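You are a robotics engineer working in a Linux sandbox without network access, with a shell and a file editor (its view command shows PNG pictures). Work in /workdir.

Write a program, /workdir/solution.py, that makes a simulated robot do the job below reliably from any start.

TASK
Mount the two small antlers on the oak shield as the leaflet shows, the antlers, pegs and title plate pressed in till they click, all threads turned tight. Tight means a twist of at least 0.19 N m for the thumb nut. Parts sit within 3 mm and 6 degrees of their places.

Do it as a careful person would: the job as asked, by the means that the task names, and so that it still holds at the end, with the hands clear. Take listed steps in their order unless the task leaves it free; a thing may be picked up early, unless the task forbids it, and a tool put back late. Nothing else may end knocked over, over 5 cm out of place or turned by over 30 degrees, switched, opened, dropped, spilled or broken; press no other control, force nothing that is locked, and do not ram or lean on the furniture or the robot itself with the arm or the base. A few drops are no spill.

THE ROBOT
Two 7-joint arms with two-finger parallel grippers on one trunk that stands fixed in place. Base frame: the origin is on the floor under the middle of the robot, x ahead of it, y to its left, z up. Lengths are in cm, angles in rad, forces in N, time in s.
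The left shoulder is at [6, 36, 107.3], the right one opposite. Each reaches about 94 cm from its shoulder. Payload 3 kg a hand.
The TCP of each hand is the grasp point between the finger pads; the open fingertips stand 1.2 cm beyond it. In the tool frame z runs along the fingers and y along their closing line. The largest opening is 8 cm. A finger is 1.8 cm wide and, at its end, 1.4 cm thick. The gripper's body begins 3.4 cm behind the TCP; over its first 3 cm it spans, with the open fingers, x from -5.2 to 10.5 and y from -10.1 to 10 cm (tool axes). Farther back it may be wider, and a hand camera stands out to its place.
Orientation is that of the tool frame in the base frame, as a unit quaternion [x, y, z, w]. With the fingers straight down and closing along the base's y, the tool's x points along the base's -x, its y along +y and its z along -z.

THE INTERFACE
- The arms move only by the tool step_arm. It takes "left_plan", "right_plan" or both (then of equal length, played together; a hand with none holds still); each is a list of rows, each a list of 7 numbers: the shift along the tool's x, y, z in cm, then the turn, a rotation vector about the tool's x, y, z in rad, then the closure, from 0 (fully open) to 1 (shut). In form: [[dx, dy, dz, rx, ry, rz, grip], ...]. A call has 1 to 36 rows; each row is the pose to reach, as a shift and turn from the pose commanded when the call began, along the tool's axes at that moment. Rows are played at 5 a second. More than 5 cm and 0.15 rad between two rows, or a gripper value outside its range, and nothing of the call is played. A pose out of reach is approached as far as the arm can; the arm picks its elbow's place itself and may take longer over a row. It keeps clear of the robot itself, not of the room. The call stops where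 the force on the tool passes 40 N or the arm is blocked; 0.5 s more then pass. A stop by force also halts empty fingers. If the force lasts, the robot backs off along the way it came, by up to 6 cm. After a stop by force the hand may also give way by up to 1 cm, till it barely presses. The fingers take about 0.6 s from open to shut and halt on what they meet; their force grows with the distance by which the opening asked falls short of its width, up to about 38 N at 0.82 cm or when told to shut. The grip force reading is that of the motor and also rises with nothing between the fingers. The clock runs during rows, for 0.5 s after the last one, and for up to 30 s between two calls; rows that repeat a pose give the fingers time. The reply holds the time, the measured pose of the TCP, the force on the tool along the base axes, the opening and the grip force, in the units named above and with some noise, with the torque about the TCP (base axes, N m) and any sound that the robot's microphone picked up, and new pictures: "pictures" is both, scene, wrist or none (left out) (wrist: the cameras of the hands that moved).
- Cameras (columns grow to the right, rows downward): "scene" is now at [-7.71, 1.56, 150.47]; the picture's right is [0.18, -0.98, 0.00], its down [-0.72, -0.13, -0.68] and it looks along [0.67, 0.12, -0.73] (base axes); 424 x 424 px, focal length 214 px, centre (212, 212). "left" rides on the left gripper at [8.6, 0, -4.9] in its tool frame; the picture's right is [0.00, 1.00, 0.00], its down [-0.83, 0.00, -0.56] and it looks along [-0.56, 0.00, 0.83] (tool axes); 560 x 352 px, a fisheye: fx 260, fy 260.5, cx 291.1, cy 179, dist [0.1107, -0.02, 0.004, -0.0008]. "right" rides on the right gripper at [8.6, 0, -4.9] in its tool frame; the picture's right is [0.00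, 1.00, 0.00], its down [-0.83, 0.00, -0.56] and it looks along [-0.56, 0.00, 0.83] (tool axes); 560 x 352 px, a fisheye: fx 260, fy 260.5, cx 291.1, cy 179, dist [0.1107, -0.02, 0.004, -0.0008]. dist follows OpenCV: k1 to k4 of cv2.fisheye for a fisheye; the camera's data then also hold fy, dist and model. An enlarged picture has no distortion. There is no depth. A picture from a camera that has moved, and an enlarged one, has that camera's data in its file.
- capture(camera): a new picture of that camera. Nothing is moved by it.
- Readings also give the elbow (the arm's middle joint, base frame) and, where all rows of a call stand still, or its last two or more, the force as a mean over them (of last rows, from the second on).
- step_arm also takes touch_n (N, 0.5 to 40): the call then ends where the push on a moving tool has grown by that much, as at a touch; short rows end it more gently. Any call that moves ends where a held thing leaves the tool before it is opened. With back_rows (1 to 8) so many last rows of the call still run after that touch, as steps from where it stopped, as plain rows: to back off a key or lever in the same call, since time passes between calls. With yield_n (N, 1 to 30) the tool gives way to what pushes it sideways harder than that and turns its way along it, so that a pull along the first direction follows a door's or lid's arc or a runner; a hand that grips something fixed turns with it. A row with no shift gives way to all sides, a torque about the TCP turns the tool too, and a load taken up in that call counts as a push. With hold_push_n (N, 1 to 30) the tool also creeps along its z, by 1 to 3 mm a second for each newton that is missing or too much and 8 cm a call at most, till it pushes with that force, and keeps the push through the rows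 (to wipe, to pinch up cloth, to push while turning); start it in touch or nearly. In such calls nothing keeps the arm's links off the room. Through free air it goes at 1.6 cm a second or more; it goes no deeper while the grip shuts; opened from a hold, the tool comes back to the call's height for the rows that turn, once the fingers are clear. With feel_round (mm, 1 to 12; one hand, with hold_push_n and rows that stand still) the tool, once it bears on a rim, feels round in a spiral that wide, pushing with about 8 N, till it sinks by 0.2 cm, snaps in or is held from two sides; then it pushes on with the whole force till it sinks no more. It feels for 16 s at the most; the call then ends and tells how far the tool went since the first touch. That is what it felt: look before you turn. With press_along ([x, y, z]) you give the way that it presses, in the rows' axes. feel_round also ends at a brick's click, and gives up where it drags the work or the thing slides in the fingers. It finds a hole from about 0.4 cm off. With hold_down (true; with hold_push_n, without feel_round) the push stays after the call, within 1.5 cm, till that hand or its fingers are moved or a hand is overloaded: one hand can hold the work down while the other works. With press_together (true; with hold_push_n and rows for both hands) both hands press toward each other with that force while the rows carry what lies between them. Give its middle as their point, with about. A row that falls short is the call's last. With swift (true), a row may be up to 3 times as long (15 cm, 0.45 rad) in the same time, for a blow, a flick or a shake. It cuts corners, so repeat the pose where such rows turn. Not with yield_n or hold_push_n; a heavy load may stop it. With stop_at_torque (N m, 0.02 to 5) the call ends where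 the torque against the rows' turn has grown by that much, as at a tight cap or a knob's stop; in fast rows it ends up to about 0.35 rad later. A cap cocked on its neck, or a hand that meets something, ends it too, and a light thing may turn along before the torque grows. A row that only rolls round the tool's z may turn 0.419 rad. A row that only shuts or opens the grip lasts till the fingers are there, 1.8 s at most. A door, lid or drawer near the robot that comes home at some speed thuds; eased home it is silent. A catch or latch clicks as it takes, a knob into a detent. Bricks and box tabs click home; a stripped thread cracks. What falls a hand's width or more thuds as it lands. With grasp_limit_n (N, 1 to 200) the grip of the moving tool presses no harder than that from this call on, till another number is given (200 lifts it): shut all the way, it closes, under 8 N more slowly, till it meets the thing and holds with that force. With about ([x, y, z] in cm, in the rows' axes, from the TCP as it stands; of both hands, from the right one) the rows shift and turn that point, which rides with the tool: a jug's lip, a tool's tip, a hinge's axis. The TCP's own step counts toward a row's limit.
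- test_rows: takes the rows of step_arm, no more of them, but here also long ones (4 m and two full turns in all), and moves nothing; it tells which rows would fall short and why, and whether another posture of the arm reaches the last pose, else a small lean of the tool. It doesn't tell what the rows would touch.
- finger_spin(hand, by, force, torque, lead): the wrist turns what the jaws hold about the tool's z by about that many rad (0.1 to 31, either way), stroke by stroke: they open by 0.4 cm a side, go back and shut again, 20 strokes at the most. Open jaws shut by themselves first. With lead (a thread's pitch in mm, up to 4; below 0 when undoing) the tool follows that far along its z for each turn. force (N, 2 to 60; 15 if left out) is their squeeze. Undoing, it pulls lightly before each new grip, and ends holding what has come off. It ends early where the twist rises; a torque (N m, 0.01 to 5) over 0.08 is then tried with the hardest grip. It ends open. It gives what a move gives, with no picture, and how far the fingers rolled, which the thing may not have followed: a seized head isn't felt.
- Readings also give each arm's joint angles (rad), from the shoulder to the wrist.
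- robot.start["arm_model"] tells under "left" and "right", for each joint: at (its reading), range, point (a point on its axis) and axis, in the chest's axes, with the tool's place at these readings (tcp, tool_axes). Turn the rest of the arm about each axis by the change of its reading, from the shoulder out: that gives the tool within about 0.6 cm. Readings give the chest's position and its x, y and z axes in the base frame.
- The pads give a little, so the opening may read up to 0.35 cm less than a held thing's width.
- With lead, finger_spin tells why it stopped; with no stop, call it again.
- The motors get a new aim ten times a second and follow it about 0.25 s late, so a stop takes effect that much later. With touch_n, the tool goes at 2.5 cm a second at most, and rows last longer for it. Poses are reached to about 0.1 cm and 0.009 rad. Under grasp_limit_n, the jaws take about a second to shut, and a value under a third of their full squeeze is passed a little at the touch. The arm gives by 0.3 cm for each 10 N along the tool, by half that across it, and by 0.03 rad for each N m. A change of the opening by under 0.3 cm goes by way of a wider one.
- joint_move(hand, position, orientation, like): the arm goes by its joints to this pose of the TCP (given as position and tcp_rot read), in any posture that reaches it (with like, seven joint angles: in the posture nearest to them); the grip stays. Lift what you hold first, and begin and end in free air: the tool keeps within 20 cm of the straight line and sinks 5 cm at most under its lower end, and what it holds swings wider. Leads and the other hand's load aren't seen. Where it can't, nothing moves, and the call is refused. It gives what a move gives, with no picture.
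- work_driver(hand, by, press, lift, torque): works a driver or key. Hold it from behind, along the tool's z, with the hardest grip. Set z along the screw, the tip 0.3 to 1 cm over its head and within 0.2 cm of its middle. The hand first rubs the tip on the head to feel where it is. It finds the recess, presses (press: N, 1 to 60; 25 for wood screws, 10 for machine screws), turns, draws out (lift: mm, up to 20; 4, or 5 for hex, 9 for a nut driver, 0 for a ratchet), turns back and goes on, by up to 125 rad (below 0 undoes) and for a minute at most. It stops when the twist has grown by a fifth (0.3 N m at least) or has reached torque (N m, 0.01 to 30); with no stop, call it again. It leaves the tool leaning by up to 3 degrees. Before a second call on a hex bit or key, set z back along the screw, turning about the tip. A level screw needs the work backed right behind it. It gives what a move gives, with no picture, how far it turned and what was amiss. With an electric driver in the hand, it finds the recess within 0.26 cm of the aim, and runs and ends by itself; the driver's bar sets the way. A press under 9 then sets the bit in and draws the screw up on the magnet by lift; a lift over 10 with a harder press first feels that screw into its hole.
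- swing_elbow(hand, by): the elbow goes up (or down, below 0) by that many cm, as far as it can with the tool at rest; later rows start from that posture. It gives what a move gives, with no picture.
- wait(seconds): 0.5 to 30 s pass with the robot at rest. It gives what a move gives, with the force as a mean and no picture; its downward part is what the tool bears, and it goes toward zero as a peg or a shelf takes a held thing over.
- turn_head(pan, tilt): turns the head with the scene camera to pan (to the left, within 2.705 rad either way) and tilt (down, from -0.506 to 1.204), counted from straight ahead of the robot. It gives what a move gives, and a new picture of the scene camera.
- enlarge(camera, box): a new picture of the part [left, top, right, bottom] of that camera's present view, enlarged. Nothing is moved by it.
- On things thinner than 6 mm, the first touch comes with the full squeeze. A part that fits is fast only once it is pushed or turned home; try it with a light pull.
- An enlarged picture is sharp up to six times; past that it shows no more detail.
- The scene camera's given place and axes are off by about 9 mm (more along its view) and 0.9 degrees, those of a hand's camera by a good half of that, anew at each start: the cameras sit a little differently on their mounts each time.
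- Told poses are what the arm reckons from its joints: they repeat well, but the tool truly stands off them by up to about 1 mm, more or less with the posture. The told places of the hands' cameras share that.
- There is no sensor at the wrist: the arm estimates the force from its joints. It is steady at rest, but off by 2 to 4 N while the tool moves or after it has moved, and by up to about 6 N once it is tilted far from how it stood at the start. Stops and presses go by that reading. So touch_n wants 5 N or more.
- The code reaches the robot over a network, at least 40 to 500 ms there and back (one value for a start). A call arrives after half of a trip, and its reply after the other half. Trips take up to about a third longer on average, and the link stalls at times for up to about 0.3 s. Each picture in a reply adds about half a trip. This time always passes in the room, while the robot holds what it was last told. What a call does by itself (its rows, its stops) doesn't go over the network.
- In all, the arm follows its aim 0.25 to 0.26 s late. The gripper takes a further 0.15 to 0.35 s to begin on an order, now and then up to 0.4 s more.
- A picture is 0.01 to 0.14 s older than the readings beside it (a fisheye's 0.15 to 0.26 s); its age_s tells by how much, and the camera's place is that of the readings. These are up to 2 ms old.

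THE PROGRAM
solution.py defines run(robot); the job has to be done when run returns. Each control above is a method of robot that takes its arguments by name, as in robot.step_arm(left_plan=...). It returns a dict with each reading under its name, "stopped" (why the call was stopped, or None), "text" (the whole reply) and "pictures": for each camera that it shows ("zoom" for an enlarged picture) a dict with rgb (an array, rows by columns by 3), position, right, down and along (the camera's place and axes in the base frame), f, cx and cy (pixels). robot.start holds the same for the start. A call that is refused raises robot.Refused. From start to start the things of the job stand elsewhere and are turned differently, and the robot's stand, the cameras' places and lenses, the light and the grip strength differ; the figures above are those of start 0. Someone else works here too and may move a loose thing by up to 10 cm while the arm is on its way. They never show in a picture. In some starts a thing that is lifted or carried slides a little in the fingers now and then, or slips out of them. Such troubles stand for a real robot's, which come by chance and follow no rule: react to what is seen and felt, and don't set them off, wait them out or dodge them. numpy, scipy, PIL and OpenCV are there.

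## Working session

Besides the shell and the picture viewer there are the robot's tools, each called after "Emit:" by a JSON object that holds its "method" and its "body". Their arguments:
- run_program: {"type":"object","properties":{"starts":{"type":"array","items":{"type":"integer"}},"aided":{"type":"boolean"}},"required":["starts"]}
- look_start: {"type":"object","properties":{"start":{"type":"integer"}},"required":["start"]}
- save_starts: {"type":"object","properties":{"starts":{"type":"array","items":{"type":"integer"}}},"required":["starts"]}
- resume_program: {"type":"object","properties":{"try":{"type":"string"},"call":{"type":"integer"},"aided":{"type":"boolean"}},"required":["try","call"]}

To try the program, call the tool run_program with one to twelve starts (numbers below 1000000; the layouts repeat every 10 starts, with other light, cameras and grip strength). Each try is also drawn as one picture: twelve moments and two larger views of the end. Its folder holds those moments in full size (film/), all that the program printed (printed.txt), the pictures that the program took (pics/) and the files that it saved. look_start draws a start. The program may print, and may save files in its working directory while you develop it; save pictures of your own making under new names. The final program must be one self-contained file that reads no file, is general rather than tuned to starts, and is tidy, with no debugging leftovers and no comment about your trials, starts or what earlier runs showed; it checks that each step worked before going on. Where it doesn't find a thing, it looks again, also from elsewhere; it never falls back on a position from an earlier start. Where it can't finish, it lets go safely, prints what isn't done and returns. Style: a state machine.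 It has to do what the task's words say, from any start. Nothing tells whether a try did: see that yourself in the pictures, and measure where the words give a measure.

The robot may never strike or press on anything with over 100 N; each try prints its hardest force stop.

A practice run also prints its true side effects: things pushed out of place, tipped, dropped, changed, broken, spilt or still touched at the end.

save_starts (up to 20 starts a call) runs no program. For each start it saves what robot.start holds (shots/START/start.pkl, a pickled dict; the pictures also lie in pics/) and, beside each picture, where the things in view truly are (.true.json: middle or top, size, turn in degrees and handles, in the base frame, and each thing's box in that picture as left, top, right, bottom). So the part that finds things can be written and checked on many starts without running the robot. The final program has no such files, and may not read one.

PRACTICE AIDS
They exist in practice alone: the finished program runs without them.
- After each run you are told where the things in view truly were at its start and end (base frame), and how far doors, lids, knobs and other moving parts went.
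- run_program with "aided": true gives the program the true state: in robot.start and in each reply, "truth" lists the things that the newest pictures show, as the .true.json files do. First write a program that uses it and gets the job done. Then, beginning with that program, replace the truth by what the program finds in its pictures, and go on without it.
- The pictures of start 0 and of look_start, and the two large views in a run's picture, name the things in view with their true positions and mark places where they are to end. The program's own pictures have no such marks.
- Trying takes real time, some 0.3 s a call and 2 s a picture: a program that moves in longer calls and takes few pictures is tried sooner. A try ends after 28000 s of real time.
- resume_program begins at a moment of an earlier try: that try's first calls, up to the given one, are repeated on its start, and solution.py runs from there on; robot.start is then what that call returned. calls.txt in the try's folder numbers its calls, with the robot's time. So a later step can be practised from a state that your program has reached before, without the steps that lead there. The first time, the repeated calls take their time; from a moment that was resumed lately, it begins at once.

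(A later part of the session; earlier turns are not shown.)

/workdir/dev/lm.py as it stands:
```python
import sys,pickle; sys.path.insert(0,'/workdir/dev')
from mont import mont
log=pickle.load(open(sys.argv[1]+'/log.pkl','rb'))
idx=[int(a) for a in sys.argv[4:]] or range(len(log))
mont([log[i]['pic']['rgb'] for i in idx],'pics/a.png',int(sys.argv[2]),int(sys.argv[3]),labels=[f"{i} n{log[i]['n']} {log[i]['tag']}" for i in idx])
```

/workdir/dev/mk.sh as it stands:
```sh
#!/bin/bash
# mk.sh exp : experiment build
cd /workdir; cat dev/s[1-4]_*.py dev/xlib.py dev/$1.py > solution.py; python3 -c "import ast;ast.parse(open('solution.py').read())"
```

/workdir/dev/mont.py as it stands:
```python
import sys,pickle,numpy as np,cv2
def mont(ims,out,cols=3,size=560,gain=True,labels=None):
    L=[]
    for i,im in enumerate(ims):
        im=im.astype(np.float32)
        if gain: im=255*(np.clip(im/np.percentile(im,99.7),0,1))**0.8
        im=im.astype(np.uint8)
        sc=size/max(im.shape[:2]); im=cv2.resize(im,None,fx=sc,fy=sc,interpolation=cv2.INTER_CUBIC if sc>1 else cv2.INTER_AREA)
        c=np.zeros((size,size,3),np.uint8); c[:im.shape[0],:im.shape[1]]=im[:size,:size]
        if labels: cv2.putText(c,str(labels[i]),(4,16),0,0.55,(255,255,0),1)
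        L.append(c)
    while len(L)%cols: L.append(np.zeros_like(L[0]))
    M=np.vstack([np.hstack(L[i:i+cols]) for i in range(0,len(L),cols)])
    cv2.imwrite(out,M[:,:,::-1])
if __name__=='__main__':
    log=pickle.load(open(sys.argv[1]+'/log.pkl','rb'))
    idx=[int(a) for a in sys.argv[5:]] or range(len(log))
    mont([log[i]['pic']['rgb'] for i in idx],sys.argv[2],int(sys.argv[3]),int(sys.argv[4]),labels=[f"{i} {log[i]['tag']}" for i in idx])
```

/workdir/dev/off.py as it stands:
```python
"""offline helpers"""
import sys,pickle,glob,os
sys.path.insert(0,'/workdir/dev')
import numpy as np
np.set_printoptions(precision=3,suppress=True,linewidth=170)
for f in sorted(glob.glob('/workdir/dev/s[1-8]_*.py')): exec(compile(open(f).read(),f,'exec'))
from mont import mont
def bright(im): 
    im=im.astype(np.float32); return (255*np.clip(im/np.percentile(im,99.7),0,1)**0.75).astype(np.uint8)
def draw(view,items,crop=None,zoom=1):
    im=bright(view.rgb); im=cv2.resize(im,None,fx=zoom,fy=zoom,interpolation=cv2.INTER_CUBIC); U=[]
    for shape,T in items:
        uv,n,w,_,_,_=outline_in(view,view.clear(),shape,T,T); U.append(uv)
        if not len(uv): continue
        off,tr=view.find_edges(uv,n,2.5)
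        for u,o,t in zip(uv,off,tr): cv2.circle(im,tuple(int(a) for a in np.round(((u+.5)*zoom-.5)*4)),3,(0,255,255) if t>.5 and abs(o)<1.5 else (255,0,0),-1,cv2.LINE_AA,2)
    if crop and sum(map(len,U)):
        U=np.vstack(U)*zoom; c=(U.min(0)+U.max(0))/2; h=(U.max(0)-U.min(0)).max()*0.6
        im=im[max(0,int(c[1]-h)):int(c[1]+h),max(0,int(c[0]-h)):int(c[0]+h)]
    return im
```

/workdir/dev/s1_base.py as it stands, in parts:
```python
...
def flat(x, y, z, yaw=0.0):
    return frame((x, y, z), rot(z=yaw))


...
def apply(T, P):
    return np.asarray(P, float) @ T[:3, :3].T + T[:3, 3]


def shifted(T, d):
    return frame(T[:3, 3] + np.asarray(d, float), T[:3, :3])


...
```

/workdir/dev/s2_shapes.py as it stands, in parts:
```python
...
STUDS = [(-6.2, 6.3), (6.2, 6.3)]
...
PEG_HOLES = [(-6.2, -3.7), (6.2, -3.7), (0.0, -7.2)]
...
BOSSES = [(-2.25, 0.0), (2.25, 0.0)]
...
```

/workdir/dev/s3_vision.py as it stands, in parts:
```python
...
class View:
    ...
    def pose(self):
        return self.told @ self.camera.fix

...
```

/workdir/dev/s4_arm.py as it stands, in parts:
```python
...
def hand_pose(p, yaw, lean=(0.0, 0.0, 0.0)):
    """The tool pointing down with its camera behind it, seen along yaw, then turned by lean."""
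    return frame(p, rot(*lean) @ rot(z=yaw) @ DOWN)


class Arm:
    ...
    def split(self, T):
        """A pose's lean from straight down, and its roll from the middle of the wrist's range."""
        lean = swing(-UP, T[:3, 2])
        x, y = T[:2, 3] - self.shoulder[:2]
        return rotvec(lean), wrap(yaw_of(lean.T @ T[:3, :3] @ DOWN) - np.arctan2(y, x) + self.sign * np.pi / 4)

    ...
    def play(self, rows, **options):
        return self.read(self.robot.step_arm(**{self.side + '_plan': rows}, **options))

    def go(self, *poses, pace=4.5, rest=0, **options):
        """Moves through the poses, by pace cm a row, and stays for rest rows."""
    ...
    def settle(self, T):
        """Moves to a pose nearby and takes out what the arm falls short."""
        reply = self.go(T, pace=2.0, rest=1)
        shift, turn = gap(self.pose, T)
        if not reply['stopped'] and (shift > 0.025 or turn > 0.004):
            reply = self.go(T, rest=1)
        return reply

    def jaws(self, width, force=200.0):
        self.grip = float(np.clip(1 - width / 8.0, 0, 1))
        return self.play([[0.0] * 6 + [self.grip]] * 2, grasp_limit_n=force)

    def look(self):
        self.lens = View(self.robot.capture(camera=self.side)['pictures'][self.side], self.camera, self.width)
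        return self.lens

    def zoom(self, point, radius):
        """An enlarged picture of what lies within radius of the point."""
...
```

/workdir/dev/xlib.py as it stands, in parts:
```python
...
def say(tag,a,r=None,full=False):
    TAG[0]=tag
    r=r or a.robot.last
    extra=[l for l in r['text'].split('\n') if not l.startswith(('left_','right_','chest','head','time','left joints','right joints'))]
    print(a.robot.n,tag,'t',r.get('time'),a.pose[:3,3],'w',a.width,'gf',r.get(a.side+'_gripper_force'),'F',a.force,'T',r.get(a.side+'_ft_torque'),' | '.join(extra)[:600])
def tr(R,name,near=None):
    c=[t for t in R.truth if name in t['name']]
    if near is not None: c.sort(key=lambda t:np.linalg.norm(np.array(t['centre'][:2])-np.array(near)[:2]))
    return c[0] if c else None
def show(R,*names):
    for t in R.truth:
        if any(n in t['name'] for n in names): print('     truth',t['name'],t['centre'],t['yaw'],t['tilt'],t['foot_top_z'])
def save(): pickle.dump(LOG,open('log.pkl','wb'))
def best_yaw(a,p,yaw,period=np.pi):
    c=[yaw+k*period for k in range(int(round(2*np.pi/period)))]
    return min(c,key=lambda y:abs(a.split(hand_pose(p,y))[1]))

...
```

Emit:
{"method": "resume_program", "body": {"try": "009_start0", "call": 165, "aided": true}}

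```text
start 0: the program ran to its end; ended at 756 s after 15 calls; force stops 0; side effects: none; picture: runs/010_start0/film.png
truly, at the start (base frame, cm): oak shield middle [70.1, 26.6, 77.5], turned 88.0 degrees; backing pad middle [61.8, 58.7, 75.8], turned -95.0 degrees; walnut block middle [78.9, 53.0, 75.7], turned -88.0 degrees; leather cover middle [70.7, 57.9, 75.8], turned -95.0 degrees; thick washer middle [64.1, 8.4, 76.5], turned -179.0 degrees; thick washer middle [64.2, 2.6, 76.5], turned -179.0 degrees; brass collar middle [64.3, -4.1, 76.6], turned -179.0 degrees; brass collar middle [64.4, -10.9, 76.6], turned -179.0 degrees; thumb nut middle [86.4, 33.6, 74.8], turned 99.0 degrees; thumb nut middle [89.4, 14.2, 74.8], turned -11.0 degrees; forked antler middle [91.3, 53.3, 74.9], turned -172.0 degrees; three-point antler middle [87.3, -5.3, 74.8], turned -8.0 degrees; title plate middle [58.5, -7.2, 74.8], turned -83.0 degrees; hanging peg middle [79.0, 8.7, 76.9], turned -63.0 degrees; hanging peg middle [56.9, 9.5, 76.9], turned -14.0 degrees; hanging peg middle [76.8, -10.3, 76.9], turned -6.0 degrees
truly, at the end (base frame, cm): oak shield middle [69.4, 26.6, 77.5], turned 85.0 degrees; backing pad middle [63.8, 27.1, 76.2], turned -95.0 degrees; walnut block middle [63.9, 27.1, 78.2], turned -95.0 degrees; leather cover middle [63.9, 27.1, 79.1], turned -95.0 degrees; thick washer middle [63.3, 20.9, 79.5], turned 177.0 degrees; thick washer middle [64.2, 2.6, 76.5], turned -179.0 degrees; brass collar middle [64.3, -4.1, 76.6], turned -179.0 degrees; brass collar middle [64.4, -10.9, 76.6], turned -179.0 degrees; thumb nut middle [63.4, 20.9, 80.5], turned 73.0 degrees; thumb nut middle [64.4, 33.2, 80.5], turned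 -1.0 degrees; forked antler middle [91.3, 53.3, 74.9], turned -172.0 degrees; three-point antler middle [87.3, -5.3, 74.8], turned -8.0 degrees; title plate middle [58.5, -7.2, 74.8], turned -83.0 degrees; hanging peg middle [79.0, 8.7, 76.9], turned -63.0 degrees; hanging peg middle [56.9, 9.5, 76.9], turned -14.0 degrees; hanging peg middle [76.8, -10.3, 76.9], turned -6.0 degrees
0 [76.5, 80.0]
     truth thumb nut [63.4, 20.7, 80.5] 73.0 0 [79.7, 81.3]
     truth thumb nut [64.4, 33.1, 80.5] -1.0 0 [79.7, 81.3]
8 spin 0.50 t 684.3 [64.48 33.14 81.64] w 3.74 gf 0.0 F [ 0.02 -2.09 -1.62] T [0.32, 0.08, -0.02] fingers rolled: 3.002 | strokes: 3
     truth oak shield [69.4, 26.5, 77.5] 85.0 0 [74.0, 81.0]
     truth walnut block [63.9, 27.0, 78.2] -95.0 0 [76.5, 80.0]
     truth thumb nut [63.4, 20.8, 80.5] 73.0 0 [79.7, 81.3]
     truth thumb nut [64.4, 33.2, 80.5] -1.0 0 [79.7, 81.3]
10 spin 0.65 t 702.7 [64.44 33.23 81.7 ] w 3.86 gf 0.1 F [-0.02 -1.29 -0.93] T [0.15, 0.1, -0.06] fingers rolled: 3.002 | strokes: 2
     truth oak shield [69.4, 26.5, 77.5] 85.0 0 [74.0, 81.0]
     truth walnut block [63.9, 27.0, 78.2] -95.0 0 [76.5, 80.0]
     truth thumb nut [63.4, 20.8, 80.5] 73.0 0 [79.7, 81.3]
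     truth thumb nut [64.4, 33.2, 80.5] -1.0 0 [79.7, 81.3]
12 spin 0.85 t 728.5 [64.53 33.21 81.8 ] w 3.67 gf 0.0 F [-0.28 -2.52 -2.29] T [0.24, 0.15, -0.04] fingers rolled: 3.002 | strokes: 3
     truth oak shield [69.4, 26.6, 77.5] 85.0 0 [74.0, 81.0]
     truth walnut block [63.9, 27.1, 78.2] -95.0 0 [76.5, 80.0]
     truth thumb nut [63.4, 20.9, 80.5] 73.0 0 [79.7, 81.3]
     truth thumb nut [64.4, 33.2, 80.5] -1.0 0 [79.7, 81.3]
14 spin 1.20 t 755.5 [64.53 33.26 81.84] w 3.82 gf 0.1 F [-0.36 -3.26  0.07] T [0.34, 0.04, 0.03] fingers rolled: 3.002 | strokes: 3
     truth oak shield [69.4, 26.6, 77.5] 85.0 0 [74.0, 81.0]
     truth walnut block [63.9, 27.1, 78.2] -95.0 0 [76.5, 80.0]
     truth thumb nut [63.4, 20.9, 80.5] 73.0 0 [79.7, 81.3]
     truth thumb nut [64.4, 33.2, 80.5] -1.0 0 [79.7, 81.3]
time: 755.5
left_position: [64.53, 33.26, 81.84]
left_tcp_rot: [0.98, -0.198, 0.004, -0.002]
left_contact_force: [0.0, -3.3, 0.0]
left_mean force: [-0.36, -3.26, 0.07]
left_ft_torque: [0.34, 0.04, 0.03]
left_width: 3.82
left_gripper_force: 0.1
left_joint angles: [-0.628, 0.648, 0.67, 2.049, -0.66, 0.658, -3.058]
left_elbow: [28.61, 46.11, 128.62]
right_position: [48.25, -5.03, 99.92]
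right_tcp_rot: [0.002, 1.0, 0.0, 0.0]
right_contact_force: [-0.6, 0.5, 0.9]
right_mean force: [-0.84, 0.43, 1.14]
right_ft_torque: [-0.24, 0.02, -0.01]
right_width: 8.0
right_gripper_force: 0.0
right_joint angles: [0.536, 0.016, 0.096, 2.246, -0.002, 0.878, 0.637]
right_elbow: [13.11, -30.9, 138.8]
chest position: [0.01, -0.0, 107.31]
chest axes: [[1.0, 0.0, 0.0], [0.0, 1.0, 0.0], [0.0, 0.0, 1.0]]
head pan, tilt: [0.178, 0.822]
fingers rolled: 3.002
strokes: 3
```

```bash
cd /workdir; grep -v -E "walnut|cover|63.4, 2" runs/010_start0/printed.txt | cut -c1-260 | head -12
cat > dev/e8.py <<'EOF'
def press(L,push,feel,n=3):
    return L.play([[0.0]*6+[L.grip]]*n,hold_push_n=push,**({'feel_round':feel} if feel else {}))
def body(R,L,Q):
    Q.go(hand_pose([45,-45,100],-0.3))
    L.grip=1-4.6/8
    L.go(hand_pose([66,27,95],0.0),rest=1); L.look(); sh=tr(R,'shield'); bl=tr(R,'block'); ys=np.radians(sh['yaw'])
    S=flat(*sh['centre'][:2],74,ys)@flat(0,-0.77,0); B=flat(*bl['centre'][:2],80.0,ys)
    for k,(w,b) in enumerate(zip([(64.3,-4.1),(64.4,-10.9)],BOSSES)):
        st=apply(B,[*b,0])
        p=np.array([*w,77.35]); y=best_yaw(L,p,np.pi/2); G=hand_pose(p,y)
        L.grip=1-4.8/8
        L.go(shifted(G,[0,0,11])); L.go(shifted(G,[0,0,2])); L.settle(G); say('collar down',L)
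        L.jaws(0,20); say('shut',L)
        L.go(shifted(G,[0,0,10]),rest=1); L.zoom(L.pose[:3,3]-[0,0,1],2.5); show(R,'collar')
        P=hand_pose(st+[0,0,1.05+0.4],best_yaw(L,st,ys))
        L.go(shifted(P,[0,0,5])); L.settle(P); L.zoom(L.pose[:3,3]-[0,0,1],3); say('over',L); show(R,'collar')
        r=L.go(shifted(P,[0,0,-1.3]),pace=0.2,touch_n=6); say('lowered',L)
        L.jaws(4.6); L.go(shifted(L.pose,[0,0,7]),rest=1); L.zoom(st,3); say('left',L); show(R,'collar','shield')
    p=np.array([58.5,-7.2,76.25]); y=best_yaw(L,p,np.radians(-83)); G=hand_pose(p,y)
    L.grip=1-4/8
    L.go(shifted(G,[0,0,12])); L.go(shifted(G,[0,0,2])); L.settle(G); say('plate down',L)
    L.jaws(0); say('shut',L)
    L.go(shifted(G,[0,0,12]),rest=1); L.look(); show(R,'plate')
    P=hand_pose([*S[:2,3],76.0+2.25+0.4],y+ys-np.radians(-83)); print('roll',L.split(P))
    L.go(shifted(P,[0,0,10])); L.go(shifted(P,[0,0,2])); L.settle(P); L.look(); L.zoom(apply(L.pose,[2.8,0,2]),2); say('over',L); show(R,'plate','shield')
    r=L.go(shifted(P,[0,0,-1.7]),pace=0.15,touch_n=6); say('lowered',L); L.look(); show(R,'plate','shield')
    for f in(10,15,20,25,30):
        r=press(L,f,0,10); say('press %d'%f,L); L.look(); show(R,'plate','shield')
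        if 'click' in r['text']: print(r['text']); break
    L.jaws(4); L.go(shifted(L.pose,[0,0,9]),rest=1); L.look(); show(R,'plate','shield')
    for k,(w,b) in enumerate(zip([(79.0,8.7),(56.9,9.5)],PEG_HOLES)):
        st=apply(S,[*b,2.0])
        p=np.array([*w,79.0]); G=hand_pose(p,best_yaw(L,p,np.pi/2))
        L.grip=1-4.4/8
        L.go(shifted(G,[0,0,9])); L.go(shifted(G,[0,0,3])); L.settle(G); say('peg down',L)
        L.jaws(0); say('shut',L)
        L.go(shifted(G,[0,0,9]),rest=1); L.zoom(L.pose[:3,3]-[0,0,2.5],3.5); show(R,'peg')
        P=hand_pose(st+[0.25*k,0,5.0+0.4],best_yaw(L,st,ys))
        L.go(shifted(P,[0,0,7])); L.settle(P); L.zoom(L.pose[:3,3]-[0,0,4.5],2.5); say('over',L); show(R,'peg')
        r=L.go(shifted(P,[0,0,-1.7]),pace=0.15,touch_n=6); say('lowered',L); L.look(); show(R,'peg','shield')
        if k: r=press(L,10,4); say('felt',L); L.look(); show(R,'peg','shield')
        for f in(10,15,20,25,30):
            r=press(L,f,0,10); say('press %d'%f,L); L.look(); show(R,'peg','shield')
            if 'click' in r['text']: break
        L.jaws(4.4); L.go(shifted(L.pose,[0,0,9]),rest=1); L.look(); show(R,'peg','shield')
EOF
sed -i "s/'left joints','right joints')/'left joints','right joints','taken')/; s/if any(n in t\['name'\] for n in names)/if any(t['name'].endswith(n) for n in names)/" dev/xlib.py
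dev/mk.sh e8
```

```text
   STOP 2 the twist at the wrist rose to the torque asked for
2 spin 0.25 t 617.5 [64.54 33.03 81.57] w 3.71 gf 0.0 F [-0.15 -2.52  0.09] T [0.19, 0.06, -0.07] fingers rolled: 1.292 | strokes: 3 | stopped: the twist at the wrist rose to the torque asked for
     truth oak shield [69.4, 26.4, 77.5] 85.0 0 [74.0, 81.0]
     truth thumb nut [64.5, 33.1, 80.5] 0.0 0 [79.7, 81.3]
4 spin 0.32 t 637.8 [64.51 33.13 81.58] w 3.74 gf 0.0 F [ 0.45 -3.46  1.28] T [0.35, 0.16, -0.16] fingers rolled: 3.002 | strokes: 3
     truth oak shield [69.4, 26.5, 77.5] 85.0 0 [74.0, 81.0]
     truth thumb nut [64.4, 33.1, 80.5] -1.0 0 [79.7, 81.3]
6 spin 0.40 t 657.9 [64.47 33.23 81.6 ] w 3.86 gf 0.1 F [ 1.   -2.41 -0.59] T [0.07, 0.06, -0.05] fingers rolled: 3.002 | strokes: 3
     truth oak shield [69.4, 26.5, 77.5] 85.0 0 [74.0, 81.0]
     truth thumb nut [64.4, 33.1, 80.5] -1.0 0 [79.7, 81.3]
8 spin 0.50 t 684.3 [64.48 33.14 81.64] w 3.74 gf 0.0 F [ 0.02 -2.09 -1.62] T [0.32, 0.08, -0.02] fingers rolled: 3.002 | strokes: 3
     truth oak shield [69.4, 26.5, 77.5] 85.0 0 [74.0, 81.0]
```

Emit:
{"method": "resume_program", "body": {"try": "009_start0", "call": 168, "aided": true}}

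```text
start 0: the program ran to its end; ended at 801 s after 117 calls; force stops 0; side effects: none; picture: runs/011_start0/film.png
truly, at the start (base frame, cm): oak shield middle [70.1, 26.6, 77.5], turned 88.0 degrees; backing pad middle [61.8, 58.7, 75.8], turned -95.0 degrees; walnut block middle [78.9, 53.0, 75.7], turned -88.0 degrees; leather cover middle [70.7, 57.9, 75.8], turned -95.0 degrees; thick washer middle [64.1, 8.4, 76.5], turned -179.0 degrees; thick washer middle [64.2, 2.6, 76.5], turned -179.0 degrees; brass collar middle [64.3, -4.1, 76.6], turned -179.0 degrees; brass collar middle [64.4, -10.9, 76.6], turned -179.0 degrees; thumb nut middle [86.4, 33.6, 74.8], turned 99.0 degrees; thumb nut middle [89.4, 14.2, 74.8], turned -11.0 degrees; forked antler middle [91.3, 53.3, 74.9], turned -172.0 degrees; three-point antler middle [87.3, -5.3, 74.8], turned -8.0 degrees; title plate middle [58.5, -7.2, 74.8], turned -83.0 degrees; hanging peg middle [79.0, 8.7, 76.9], turned -63.0 degrees; hanging peg middle [56.9, 9.5, 76.9], turned -14.0 degrees; hanging peg middle [76.8, -10.3, 76.9], turned -6.0 degrees
truly, at the end (base frame, cm): oak shield middle [69.2, 26.4, 77.5], turned 85.0 degrees; backing pad middle [63.6, 27.0, 76.2], turned -95.0 degrees; walnut block middle [63.7, 27.0, 78.2], turned -95.0 degrees; leather cover middle [63.6, 27.0, 79.1], turned -95.0 degrees; thick washer middle [63.1, 20.8, 79.5], turned 178.0 degrees; thick washer middle [60.3, 3.4, 75.1], turned -80.0 degrees; brass collar middle [63.4, 24.8, 79.6], turned 176.0 degrees; brass collar middle [63.9, 29.2, 79.6], turned 176.0 degrees; thumb nut middle [63.1, 20.8, 80.5], turned 74.0 degrees; thumb nut middle [64.3, 33.1, 80.5], turned -2.0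 degrees; forked antler middle [91.3, 53.3, 74.9], turned -172.0 degrees; three-point antler middle [87.3, -5.3, 74.8], turned -8.0 degrees; title plate middle [57.1, 2.1, 74.8], turned -115.0 degrees; hanging peg middle [74.0, 19.7, 78.9], turned -68.0 degrees; hanging peg middle [74.3, 32.1, 77.6], turned -17.0 degrees; hanging peg middle [76.8, -10.3, 76.9], turned -6.0 degrees
f 39.0 F [ 0.77 -2.09  6.34] T [0.21, 0.22, -0.03] the left tool went since the first touch: [-0.48, -0.12, -0.86] | stopped in row 3 (left hand): it sank and bears again, or is held from two sides; the commanded pose is now the measured one
     truth oak shield [69.2, 26.4, 77.5] 85.0 0 [74.0, 81.0]
     truth hanging peg [74.0, 19.7, 78.9] -68.0 0 [76.0, 81.8]
     truth hanging peg [74.2, 32.1, 78.1] -18.0 3 [75.1, 81.1]
     truth hanging peg [76.8, -10.3, 76.9] -6.0 0 [74.0, 79.8]
105 press 10 t 780.8 [74.28 32.07 80.09] w 2.22 gf 38.1 F [-1.67 -1.4   9.45] T [0.2, 0.5, 0.0] 
     truth oak shield [69.2, 26.4, 77.5] 85.0 0 [74.0, 81.0]
     truth hanging peg [74.0, 19.7, 78.9] -68.0 0 [76.0, 81.8]
     truth hanging peg [74.2, 32.1, 78.0] -18.0 3 [75.0, 81.0]
     truth hanging peg [76.8, -10.3, 76.9] -6.0 0 [74.0, 79.8]
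107 press 15 t 784.5 [74.33 32.1  79.68] w 2.22 gf 38.1 F [-3.62 -1.66 12.83] T [0.11, 0.31, 0.02] heard: snap
     truth oak shield [69.2, 26.4, 77.5] 85.0 0 [74.0, 81.0]
     truth hanging peg [74.0, 19.7, 78.9] -68.0 0 [76.0, 81.8]
     truth hanging peg [74.3, 32.1, 77.6] -18.0 3 [74.6, 80.6]
     truth hanging peg [76.8, -10.3, 76.9] -6.0 0 [74.0, 79.8]
109 press 20 t 788.1 [74.45 32.1  79.66] w 2.22 gf 37.6 F [-6.05 -1.19 19.46] T [0.1, 0.19, 0.02] 
     truth oak shield [69.2, 26.4, 77.5] 85.0 0 [74.0, 81.0]
     truth hanging peg [74.0, 19.7, 78.9] -68.0 0 [76.0, 81.8]
     truth hanging peg [74.3, 32.1, 77.6] -18.0 4 [74.6, 80.6]
     truth hanging peg [76.8, -10.3, 76.9] -6.0 0 [74.0, 79.8]
111 press 25 t 791.6 [74.48 32.11 79.64] w 2.22 gf 38.5 F [-6.44 -0.58 24.41] T [0.11, 0.18, 0.02] 
     truth oak shield [69.2, 26.4, 77.5] 85.0 0 [74.0, 81.0]
     truth hanging peg [74.0, 19.7, 78.9] -68.0 0 [76.0, 81.8]
     truth hanging peg [74.3, 32.1, 77.6] -18.0 4 [74.6, 80.6]
     truth hanging peg [76.8, -10.3, 76.9] -6.0 0 [74.0, 79.8]
113 press 30 t 795.2 [74.54 32.11 79.62] w 2.22 gf 37.8 F [-7.88 -0.01 29.06] T [0.04, 0.17, -0.06] 
     truth oak shield [69.2, 26.4, 77.5] 85.0 0 [74.0, 81.0]
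     truth hanging peg [74.0, 19.7, 78.9] -68.0 0 [76.0, 81.8]
     truth hanging peg [74.4, 32.1, 77.6] -18.0 5 [74.6, 80.6]
     truth hanging peg [76.8, -10.3, 76.9] -6.0 0 [74.0, 79.8]
     truth oak shield [69.2, 26.4, 77.5] 85.0 0 [74.0, 81.0]
     truth hanging peg [74.0, 19.7, 78.9] -68.0 0 [76.0, 81.8]
     truth hanging peg [74.3, 32.1, 77.6] -17.0 3 [74.7, 80.6]
     truth hanging peg [76.8, -10.3, 76.9] -6.0 0 [74.0, 79.8]
```

```bash
cd /workdir; grep -v -E "76.8, -10.3|truth oak" runs/011_start0/printed.txt | cut -c1-240 | head -90; python3 dev/lm.py runs/011_start0 7 280
```

```text
9 collar down t 611.6 [64.33 -4.1  77.43] w 4.76 gf 0.0 F [ 1.4 -4.2 -0.7] T [0.33, 0.26, 0.08] 
10 shut t 613.7 [64.3  -4.1  77.39] w 3.43 gf 18.4 F [ 1.44 -4.23 -0.78] T [0.34, 0.23, 0.07] 
     truth brass collar [64.2, -4.1, 86.5] -179.0 1 [86.2, 86.9]
     truth brass collar [64.4, -10.9, 76.6] -179.0 0 [76.3, 76.9]
16 over t None [63.8  24.7  81.44] w 3.43 gf None F [ 0.  -2.2 -2.5] T None 3.02 times; it has an f, cx and cy of its own
     truth brass collar [63.7, 24.7, 80.7] 176.0 1 [80.3, 81.0]
     truth brass collar [64.4, -10.9, 76.6] -179.0 0 [76.3, 76.9]
   STOP 17 stopped in row 7 (left hand): the force on the tool changed by as much as was asked; the commanded pose now lies on the row's line, as far along as the tool got
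17 lowered t 624.8 [63.8  24.73 80.57] w 3.43 gf 17.7 F [ 1.2 -2.6 -0.7] T [0.26, 0.08, -0.07] stopped in row 7 (left hand): the force on the tool changed by as much as was asked; the commanded pose now lies on the row's line, as far along 
20 left t None [63.73 24.79 87.55] w 4.64 gf None F [ 0.9 -2.8 -0.2] T None 4.90 times; it has an f, cx and cy of its own
     truth brass collar [63.7, 24.7, 79.6] 176.0 0 [79.3, 79.9]
     truth brass collar [64.4, -10.9, 76.6] -179.0 0 [76.3, 76.9]
24 collar down t 635.9 [ 64.39 -10.86  77.4 ] w 4.84 gf 0.1 F [ 1.4 -2.3  0.9] T [0.2, 0.16, -0.12] 
25 shut t 638.1 [ 64.4  -10.88  77.4 ] w 3.43 gf 18.0 F [ 1.24 -1.48  0.12] T [0.14, 0.17, -0.2] 
     truth brass collar [63.7, 24.7, 79.6] 176.0 0 [79.3, 79.9]
     truth brass collar [64.3, -10.9, 86.6] -179.0 0 [86.3, 86.9]
31 over t None [64.14 29.32 81.43] w 3.43 gf None F [ 0.2 -1.1 -1.9] T None 3.02 times; it has an f, cx and cy of its own
     truth brass collar [63.7, 24.7, 79.6] 176.0 0 [79.3, 79.9]
     truth brass collar [64.1, 29.3, 80.7] 176.0 1 [80.3, 81.0]
   STOP 32 stopped in row 7 (left hand): the force on the tool changed by as much as was asked; the commanded pose now lies on the row's line, as far along as the tool got
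32 lowered t 649.3 [64.18 29.26 80.57] w 3.43 gf 17.1 F [-2.  -1.5 -1. ] T [0.06, -0.24, 0.05] stopped in row 7 (left hand): the force on the tool changed by as much as was asked; the commanded pose now lies on the row's line, as far along 
35 left t None [64.21 29.21 87.59] w 4.64 gf None F [-0.1 -2.7  1.7] T None 4.90 times; it has an f, cx and cy of its own
     truth brass collar [63.7, 24.8, 79.6] 176.0 0 [79.3, 79.9]
     truth brass collar [64.1, 29.2, 79.6] 176.0 0 [79.3, 79.9]
39 plate down t 660.2 [58.65 -7.19 76.79] w 4.02 gf 0.0 F [-1.9  2.3 20. ] T [0.26, -0.48, 0.08] 
40 shut t 662.0 [58.66 -7.33 76.85] w 2.3 gf 38.3 F [-0.74  0.63 19.18] T [0.23, -0.36, 0.05] 
     truth title plate [58.3, -6.9, 85.1] -84.0 2 [84.2, 86.0]
roll (array([0., 0., 0.]), np.float64(2.418252470358226))
   STOP 43 stopped in row 6 (left hand): the held thing left the tool; the commanded pose is now the measured one
48 over t None [70.27 26.28 78.67] w 0.0 gf None F [-0.6 -2.5  0.3] T None 4.27 times; it has an f, cx and cy of its own
     truth title plate [57.1, 2.1, 74.8] -115.0 0 [74.0, 75.7]
   STOP 49 stopped in row 12 (left hand): the force on the tool changed by as much as was asked; the commanded pose now lies on the row's line, as far along as the tool got
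49 lowered t 678.8 [70.22 26.3  77.31] w 0.0 gf 28.4 F [ 0.1 -1.8 -1.1] T [0.21, 0.07, 0.03] stopped in row 12 (left hand): the force on the tool changed by as much as was asked; the commanded pose now lies on the row's line, as far along a
     truth title plate [57.1, 2.1, 74.8] -115.0 0 [74.0, 75.7]
51 press 10 t 682.4 [70.22 26.29 77.3 ] w 0.0 gf 29.1 F [-5.34 -0.7   9.8 ] T [0.23, 0.05, 0.03] 
     truth title plate [57.1, 2.1, 74.8] -115.0 0 [74.0, 75.7]
53 press 15 t 686.0 [70.22 26.29 77.3 ] w 0.0 gf 28.9 F [-7.41 -0.57 14.94] T [0.25, 0.13, 0.01] 
     truth title plate [57.1, 2.1, 74.8] -115.0 0 [74.0, 75.7]
55 press 20 t 689.7 [70.22 26.29 77.3 ] w 0.0 gf 28.6 F [-9.55 -0.08 19.66] T [0.26, 0.15, 0.04] 
     truth title plate [57.1, 2.1, 74.8] -115.0 0 [74.0, 75.7]
57 press 25 t 693.2 [70.23 26.29 77.3 ] w 0.0 gf 28.9 F [-12.03   0.24  24.9 ] T [0.28, 0.2, 0.03] 
     truth title plate [57.1, 2.1, 74.8] -115.0 0 [74.0, 75.7]
59 press 30 t 696.8 [70.23 26.29 77.3 ] w 0.0 gf 29.3 F [-14.08   0.21  29.76] T [0.31, 0.26, 0.04] 
     truth title plate [57.1, 2.1, 74.8] -115.0 0 [74.0, 75.7]
     truth title plate [57.1, 2.1, 74.8] -115.0 0 [74.0, 75.7]
67 peg down t 712.3 [78.99  8.7  79.02] w 4.41 gf 0.2 F [ 1.1 -2.4  1. ] T [0.17, 0.17, -0.01] 
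68 shut t 714.6 [79.01  8.75 79.  ] w 2.22 gf 37.6 F [ 1.37 -2.71 -0.02] T [0.24, 0.21, -0.05] 
     truth hanging peg [79.0, 8.7, 85.9] -63.0 1 [83.0, 88.9]
     truth hanging peg [56.9, 9.5, 76.9] -14.0 0 [74.0, 79.8]
74 over t None [73.43 19.89 81.44] w 2.22 gf None F [ 0.2 -4.6 -0.2] T None 4.85 times; it has an f, cx and cy of its own
     truth hanging peg [73.4, 19.8, 79.4] -68.0 1 [76.4, 82.3]
     truth hanging peg [56.9, 9.5, 76.9] -14.0 0 [74.0, 79.8]
   STOP 75 stopped in row 6 (left hand): the force on the tool changed by as much as was asked; the commanded pose now lies on the row's line, as far along as the tool got
75 lowered t 726.2 [73.45 19.86 80.97] w 2.22 gf 38.0 F [-1.2 -2.9 -0.2] T [0.26, -0.04, -0.12] stopped in row 6 (left hand): the force on the tool changed by as much as was asked; the commanded pose now lies on the row's line, as far along
     truth hanging peg [73.4, 19.8, 78.9] -68.0 1 [76.0, 81.8]
     truth hanging peg [56.9, 9.5, 76.9] -14.0 0 [74.0, 79.8]
77 press 10 t 729.7 [73.59 19.86 80.94] w 2.22 gf 38.0 F [-3.15 -2.21  9.09] T [0.28, 0.03, -0.1] 
     truth hanging peg [73.6, 19.8, 78.9] -68.0 1 [75.9, 81.8]
     truth hanging peg [56.9, 9.5, 76.9] -14.0 0 [74.0, 79.8]
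79 press 15 t 733.3 [73.66 19.86 80.92] w 2.22 gf 37.8 F [-2.21 -2.35 14.57] T [0.25, -0.01, -0.05] 
     truth hanging peg [73.7, 19.8, 78.8] -68.0 2 [75.9, 81.8]
     truth hanging peg [56.9, 9.5, 76.9] -14.0 0 [74.0, 79.8]
81 press 20 t 736.8 [73.74 19.78 80.92] w 2.22 gf 38.2 F [-1.81 -2.43 19.56] T [0.31, 0.19, -0.09] 
     truth hanging peg [73.8, 19.7, 78.8] -68.0 1 [75.9, 81.8]
     truth hanging peg [56.9, 9.5, 76.9] -14.0 0 [74.0, 79.8]
83 press 25 t 740.5 [73.82 19.79 80.9 ] w 2.22 gf 37.8 F [-1.02 -2.81 24.16] T [0.2, 0.06, -0.03] 
     truth hanging peg [73.8, 19.7, 78.8] -68.0 1 [75.9, 81.8]
     truth hanging peg [56.9, 9.5, 76.9] -14.0 0 [74.0, 79.8]
85 press 30 t 744.1 [73.98 19.72 80.82] w 2.22 gf 37.3 F [-0.65 -2.45 28.91] T [0.17, 0.01, -0.02] 
     truth hanging peg [73.9, 19.7, 78.8] -68.0 1 [75.9, 81.8]
     truth hanging peg [56.9, 9.5, 76.9] -14.0 0 [74.0, 79.8]
     truth hanging peg [74.0, 19.7, 78.9] -68.0 0 [76.0, 81.8]
     truth hanging peg [56.9, 9.5, 76.9] -14.0 0 [74.0, 79.8]
93 peg down t 755.9 [56.95  9.56 79.03] w 4.41 gf 0.2 F [ 1.1 -3.1 -0.7] T [0.23, 0.12, 0.07] 
94 shut t 757.6 [56.95  9.56 79.03] w 2.22 gf 38.1 F [ 1.33 -3.15 -0.25] T [0.24, 0.13, 0.08] 
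     truth hanging peg [74.0, 19.7, 78.9] -68.0 0 [76.0, 81.8]
     truth hanging peg [56.8, 9.4, 85.8] -14.0 0 [82.9, 88.7]
100 over t None [74.78 32.25 81.4 ] w 2.22 gf None F [ 1.4 -2.7 -1. ] T None 4.85 times; it has an f, cx and cy of its own
     truth hanging peg [74.0, 19.7, 78.9] -68.0 0 [76.0, 81.8]
     truth hanging peg [74.7, 32.1, 79.3] -19.0 0 [76.3, 82.2]
   STOP 101 stopped in row 7 (left hand): the force on the tool changed by as much as was asked; the commanded pose now lies on the row's line, as far along as the tool got
101 lowered t 768.6 [74.78 32.2  81.04] w 2.22 gf 37.7 F [ 1.1 -1.7 -0.5] T [0.07, 0.13, 0.03] stopped in row 7 (left hand): the force on the tool changed by as much as was asked; the commanded pose now lies on the row's line, as far along 
     truth hanging peg [74.0, 19.7, 78.9] -68.0 0 [76.0, 81.8]
     truth hanging peg [74.7, 32.1, 78.9] -19.0 0 [76.0, 81.8]
   STOP 103 stopped in row 3 (left hand): it sank and bears again, or is held from two sides; the commanded pose is now the measured one
103 felt t 777.2 [74.24 32.08 80.18] w 2.22 gf 39.0 F [ 0.77 -2.09  6.34] T [0.21, 0.22, -0.03] the left tool went since the first touch: [-0.48, -0.12, -0.86] | stopped in row 3 (left hand): it sank and bears again, or is held from two sid
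     truth hanging peg [74.0, 19.7, 78.9] -68.0 0 [76.0, 81.8]
     truth hanging peg [74.2, 32.1, 78.1] -18.0 3 [75.1, 81.1]
105 press 10 t 780.8 [74.28 32.07 80.09] w 2.22 gf 38.1 F [-1.67 -1.4   9.45] T [0.2, 0.5, 0.0] 
     truth hanging peg [74.0, 19.7, 78.9] -68.0 0 [76.0, 81.8]
```

View /workdir/pics/a.png

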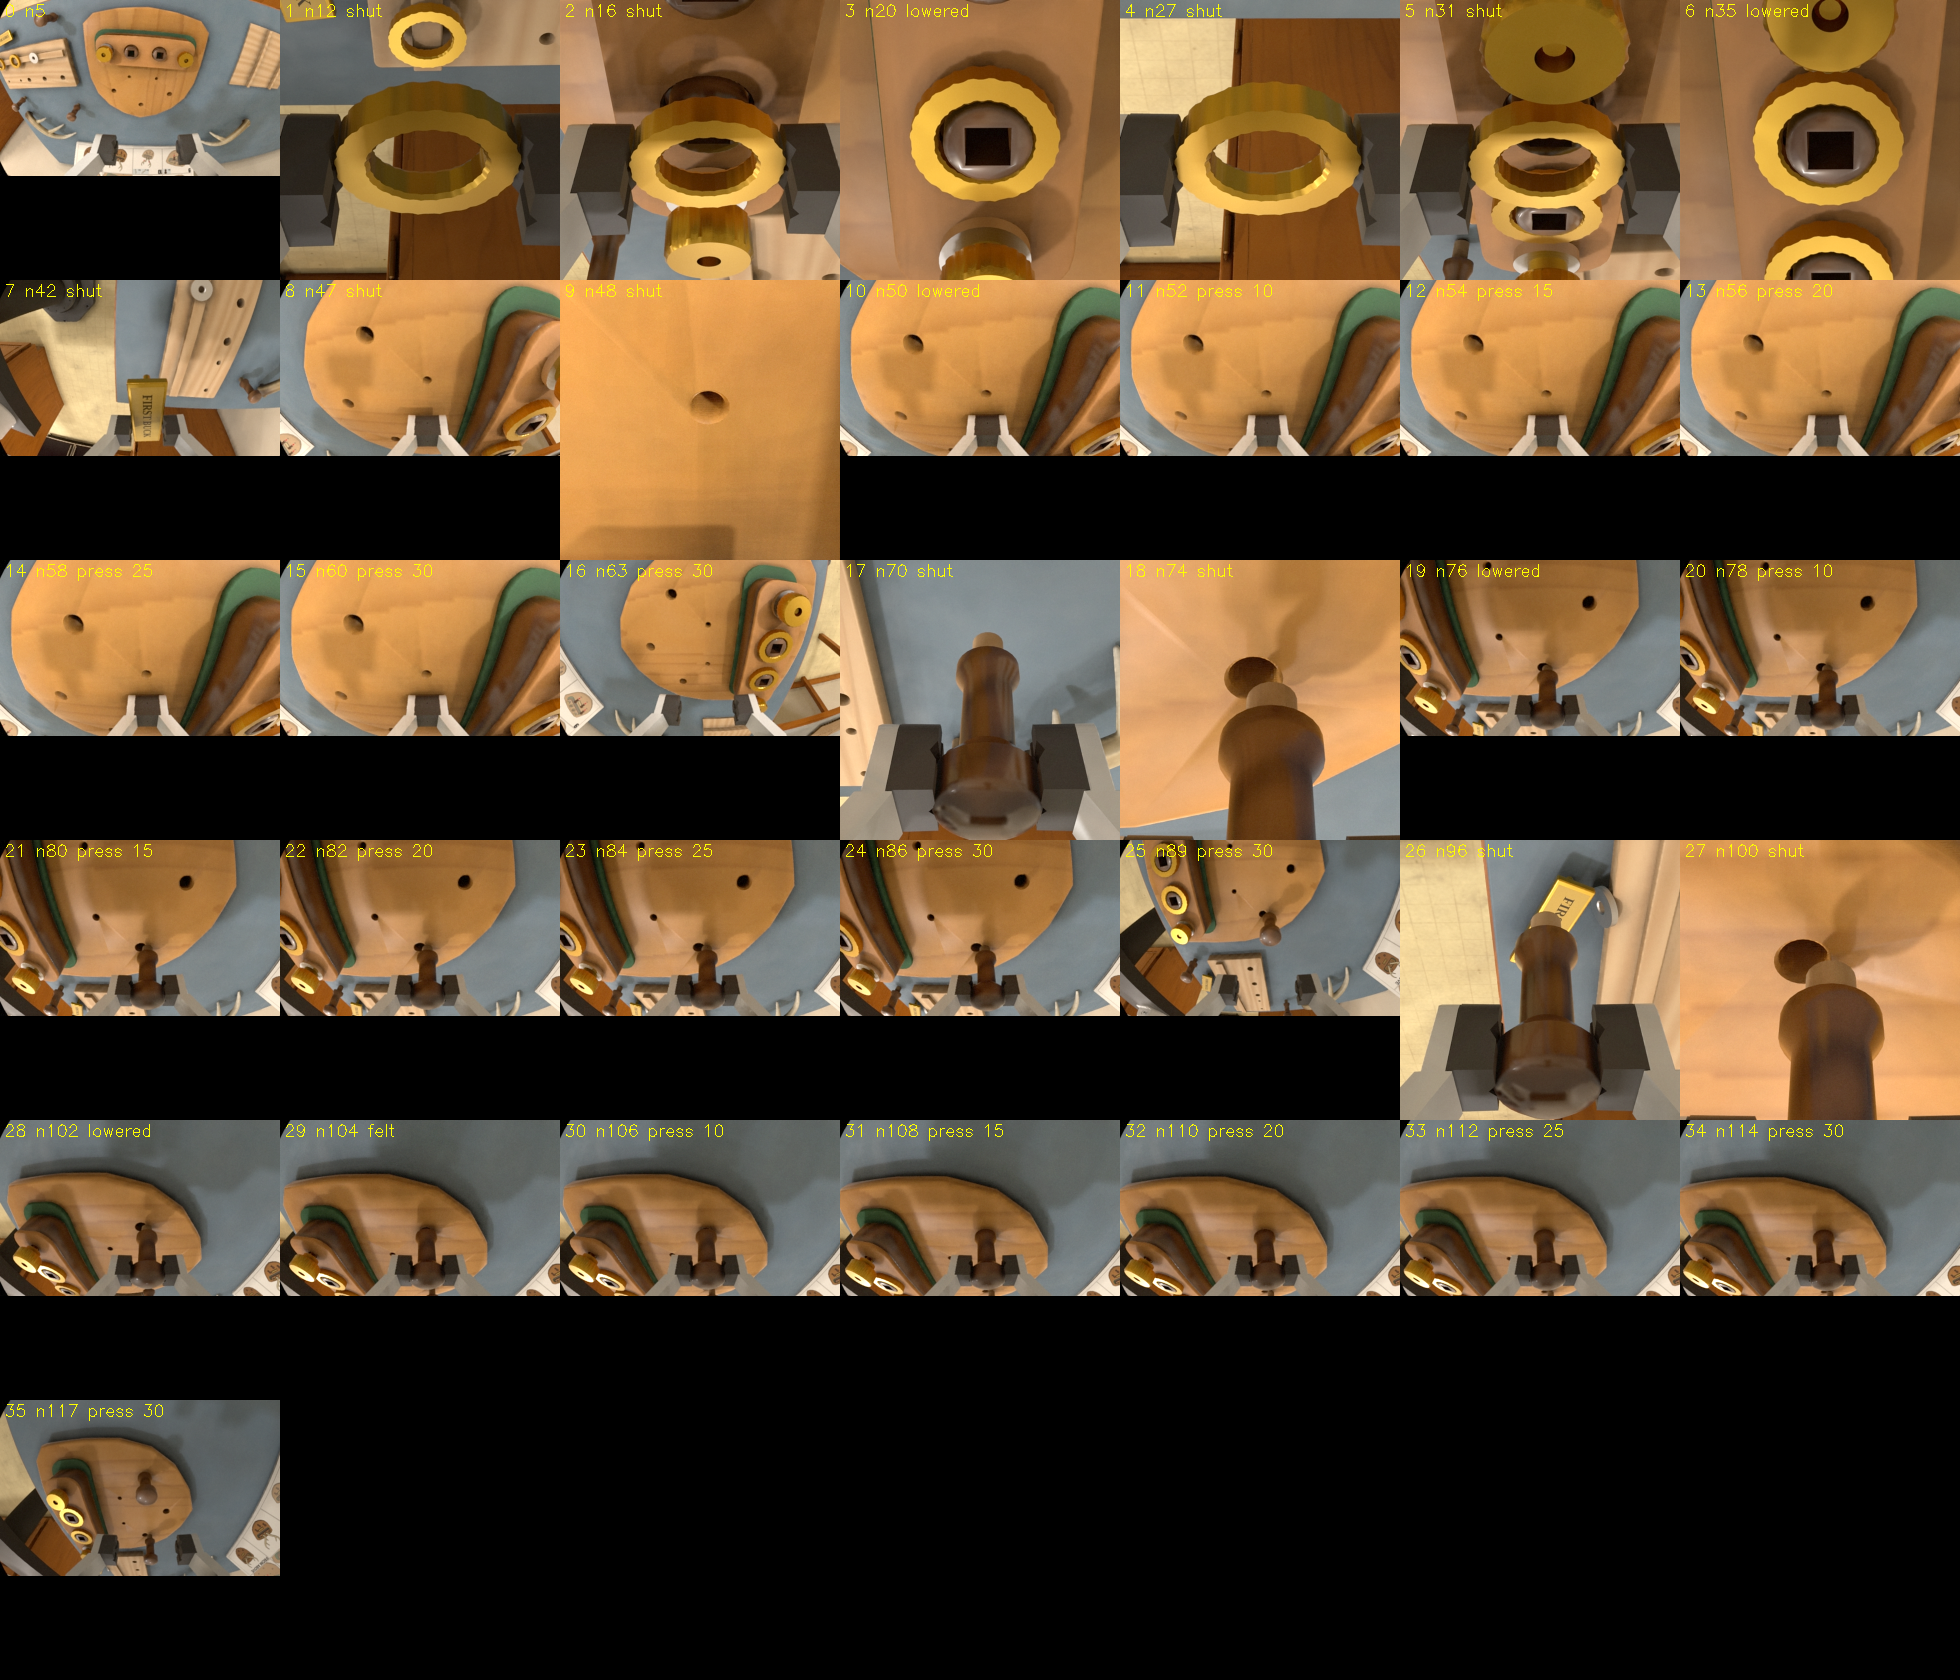

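```bash
cd /workdir; cat > dev/m6.py <<'EOF'
from off import *
import json
def truth(s):
    T={}
    for c in ['scene','left','right']:
        for t in json.load(open(f'shots/{s}/pics/000_{c}.true.json'))['things']: T[(t['name'],tuple(t['centre']))]=t
    return list(T.values())
if __name__=='__main__':
  for s in range(10):
    T=truth(s); sh=[t for t in T if 'shield' in t['name']][0]
    S=flat(*sh['centre'][:2],74,np.radians(sh['yaw']))@flat(0,-.77,0)
    d=lambda P:[round(float(np.linalg.norm(apply(S,[*p,0])[:2]-[6,36])),1) for p in P]
    print(s,sh['centre'][:2],sh['yaw'],'studs',d(STUDS),'holes',d(PEG_HOLES))
    for t in T:
        if any(k in t['name'] for k in('peg','nut','plate','block')):
            p=np.array(t['centre'][:2]); print('      ',t['name'],p,'L %.0f R %.0f'%(np.linalg.norm(p-[6,36]),np.linalg.norm(p-[6,-36])),'to shield %.1f'%np.linalg.norm(p-sh['centre'][:2]),t['yaw'] if 'plate' in t['name'] else '')
EOF
python3 dev/m6.py; python3 - <<'EOF'
import sys; sys.path.insert(0,'/workdir/dev')
from mont import mont; import pickle
ims=[]
for s in range(10):
    d=pickle.load(open(f'/workdir/shots/{s}/start.pkl','rb')); ims.append(d['pictures']['left']['rgb'])
mont(ims,'/workdir/pics/a.png',4,480)
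EOF
```

```text
0 [70.1, 26.6] 88.0 studs [60.4, 58.9] holes [70.1, 68.9, 72.7]
       walnut block [78.9 53. ] L 75 R 115 to shield 27.8 
       thumb nut [86.4 33.6] L 80 R 106 to shield 17.7 
       thumb nut [89.4 14.2] L 86 R 97 to shield 22.9 
       title plate [58.5 -7.2] L 68 R 60 to shield 35.7 -83.0
       hanging peg [79.   8.7] L 78 R 86 to shield 20.0 
       hanging peg [56.9  9.5] L 57 R 68 to shield 21.6 
       hanging peg [ 76.8 -10.3] L 85 R 75 to shield 37.5 
1 [81.3, 17.2] -87.0 studs [81.4, 84.8] holes [71.7, 75.5, 70.0]
       walnut block [78.4 42.3] L 73 R 107 to shield 25.3 
       thumb nut [63.9 24.2] L 59 R 84 to shield 18.8 
       thumb nut [82.3 -2.2] L 85 R 83 to shield 19.4 
       title plate [ 74.4 -21.2] L 89 R 70 to shield 39.0 26.0
       hanging peg [58.1  1.2] L 63 R 64 to shield 28.2 
       hanging peg [ 69.6 -27.2] L 90 R 64 to shield 45.9 
       hanging peg [74.4 -1.8] L 78 R 76 to shield 20.2 
2 [71.6, 24.2] -85.0 studs [70.8, 73.8] holes [60.9, 64.4, 59.0]
       walnut block [79.4 61. ] L 78 R 122 to shield 37.6 
       thumb nut [54.8 28. ] L 49 R 80 to shield 17.2 
       thumb nut [56.3  6.1] L 59 R 66 to shield 23.7 
       title plate [ 74.  -12.3] L 83 R 72 to shield 36.6 111.0
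       hanging peg [56.3 -2.8] L 64 R 60 to shield 31.0 
       hanging peg [90.2  9.6] L 88 R 96 to shield 23.6 
       hanging peg [74.7  3.2] L 76 R 79 to shield 21.2 
3 [71.6, 29.3] -92.0 studs [71.3, 72.1] holes [61.4, 62.2, 58.0]
       walnut block [78.2 61. ] L 76 R 121 to shield 32.4 
       thumb nut [75.9 -5.6] L 81 R 76 to shield 35.2 
       thumb nut [56.  -7.3] L 66 R 58 to shield 39.8 
       title plate [90.2 13.7] L 87 R 98 to shield 24.3 -47.0
       hanging peg [62.9 13.7] L 61 R 76 to shield 17.9 
       hanging peg [55.4 23.3] L 51 R 77 to shield 17.3 
       hanging peg [76.4 13.9] L 74 R 86 to shield 16.1 
4 [75.2, 22.8] 173.0 studs [77.2, 64.9] holes [76.5, 64.1, 70.4]
       walnut block [76.7 48.4] L 72 R 110 to shield 25.6 
       thumb nut [93.3 24.7] L 88 R 106 to shield 18.2 
       thumb nut [ 76.3 -11.5] L 85 R 74 to shield 34.3 
       title plate [ 68.9 -14.6] L 81 R 66 to shield 37.9 -91.0
       hanging peg [92.8 12.1] L 90 R 99 to shield 20.6 
       hanging peg [55.4 -4.8] L 64 R 58 to shield 34.0 
       hanging peg [ 61.4 -22.8] L 81 R 57 to shield 47.6 
5 [74.5, 17.2] -90.0 studs [75.1, 78.1] holes [65.3, 68.7, 63.4]
       walnut block [79.4 44.5] L 74 R 109 to shield 27.7 
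       thumb nut [ 55.2 -23.7] L 77 R 51 to shield 45.2 
       thumb nut [ 74.8 -10.3] L 83 R 73 to shield 27.5 
       title plate [ 64.3 -27.1] L 86 R 59 to shield 45.5 175.0
       hanging peg [57.2 22.2] L 53 R 78 to shield 18.0 
       hanging peg [78.1  0.3] L 80 R 81 to shield 17.3 
       hanging peg [82.5 -1. ] L 85 R 84 to shield 19.9 
6 [73.2, 21.3] -90.0 studs [73.2, 75.7] holes [63.3, 66.1, 61.0]
       walnut block [77.  51.2] L 73 R 112 to shield 30.1 
       thumb nut [90.8 25.2] L 85 R 105 to shield 18.0 
       thumb nut [76.3  2.6] L 78 R 80 to shield 19.0 
       title plate [ 68.9 -15.3] L 81 R 66 to shield 36.9 -90.0
       hanging peg [ 56.8 -12.9] L 71 R 56 to shield 37.9 
       hanging peg [ 57.6 -20.9] L 77 R 54 to shield 45.0 
       hanging peg [ 76.3 -13.4] L 86 R 74 to shield 34.8 
7 [69.8, 19.1] -87.0 studs [69.8, 73.3] holes [60.0, 64.1, 58.5]
       walnut block [77.5 42.3] L 72 R 106 to shield 24.4 
       thumb nut [87.8  9.6] L 86 R 94 to shield 20.4 
       thumb nut [78.   1.1] L 80 R 81 to shield 19.8 
       title plate [ 75.8 -24.1] L 92 R 71 to shield 43.6 103.0
       hanging peg [ 57.5 -23.2] L 78 R 53 to shield 44.1 
       hanging peg [86.2 -1.8] L 89 R 87 to shield 26.6 
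       hanging peg [ 62.9 -26.6] L 85 R 58 to shield 46.2 
8 [77.3, 18.0] -94.0 studs [78.2, 80.2] holes [68.2, 70.6, 65.7]
       walnut block [77.  42.3] L 71 R 106 to shield 24.3 
       thumb nut [57.3 -9.1] L 68 R 58 to shield 33.7 
       thumb nut [ 74.8 -25. ] L 92 R 70 to shield 43.1 
       title plate [75.  -7.3] L 81 R 75 to shield 25.4 98.0
       hanging peg [58.3  3.8] L 61 R 66 to shield 23.7 
       hanging peg [ 56.7 -25.3] L 80 R 52 to shield 48.0 
       hanging peg [85.3  0.3] L 87 R 87 to shield 19.4 
9 [79.9, 21.0] 85.0 studs [70.9, 69.4] holes [80.7, 79.4, 83.3]
       walnut block [77.9 48.6] L 73 R 111 to shield 27.7 
       thumb nut [61.3 20.6] L 57 R 79 to shield 18.6 
       thumb nut [ 74.9 -20.7] L 89 R 71 to shield 42.0 
       title plate [56.5 -2.3] L 63 R 61 to shield 33.0 58.0
       hanging peg [ 75.7 -12.7] L 85 R 73 to shield 34.0 
       hanging peg [56.3 26.4] L 51 R 80 to shield 24.2 
       hanging peg [57.8 13.3] L 57 R 72 to shield 23.4 
```

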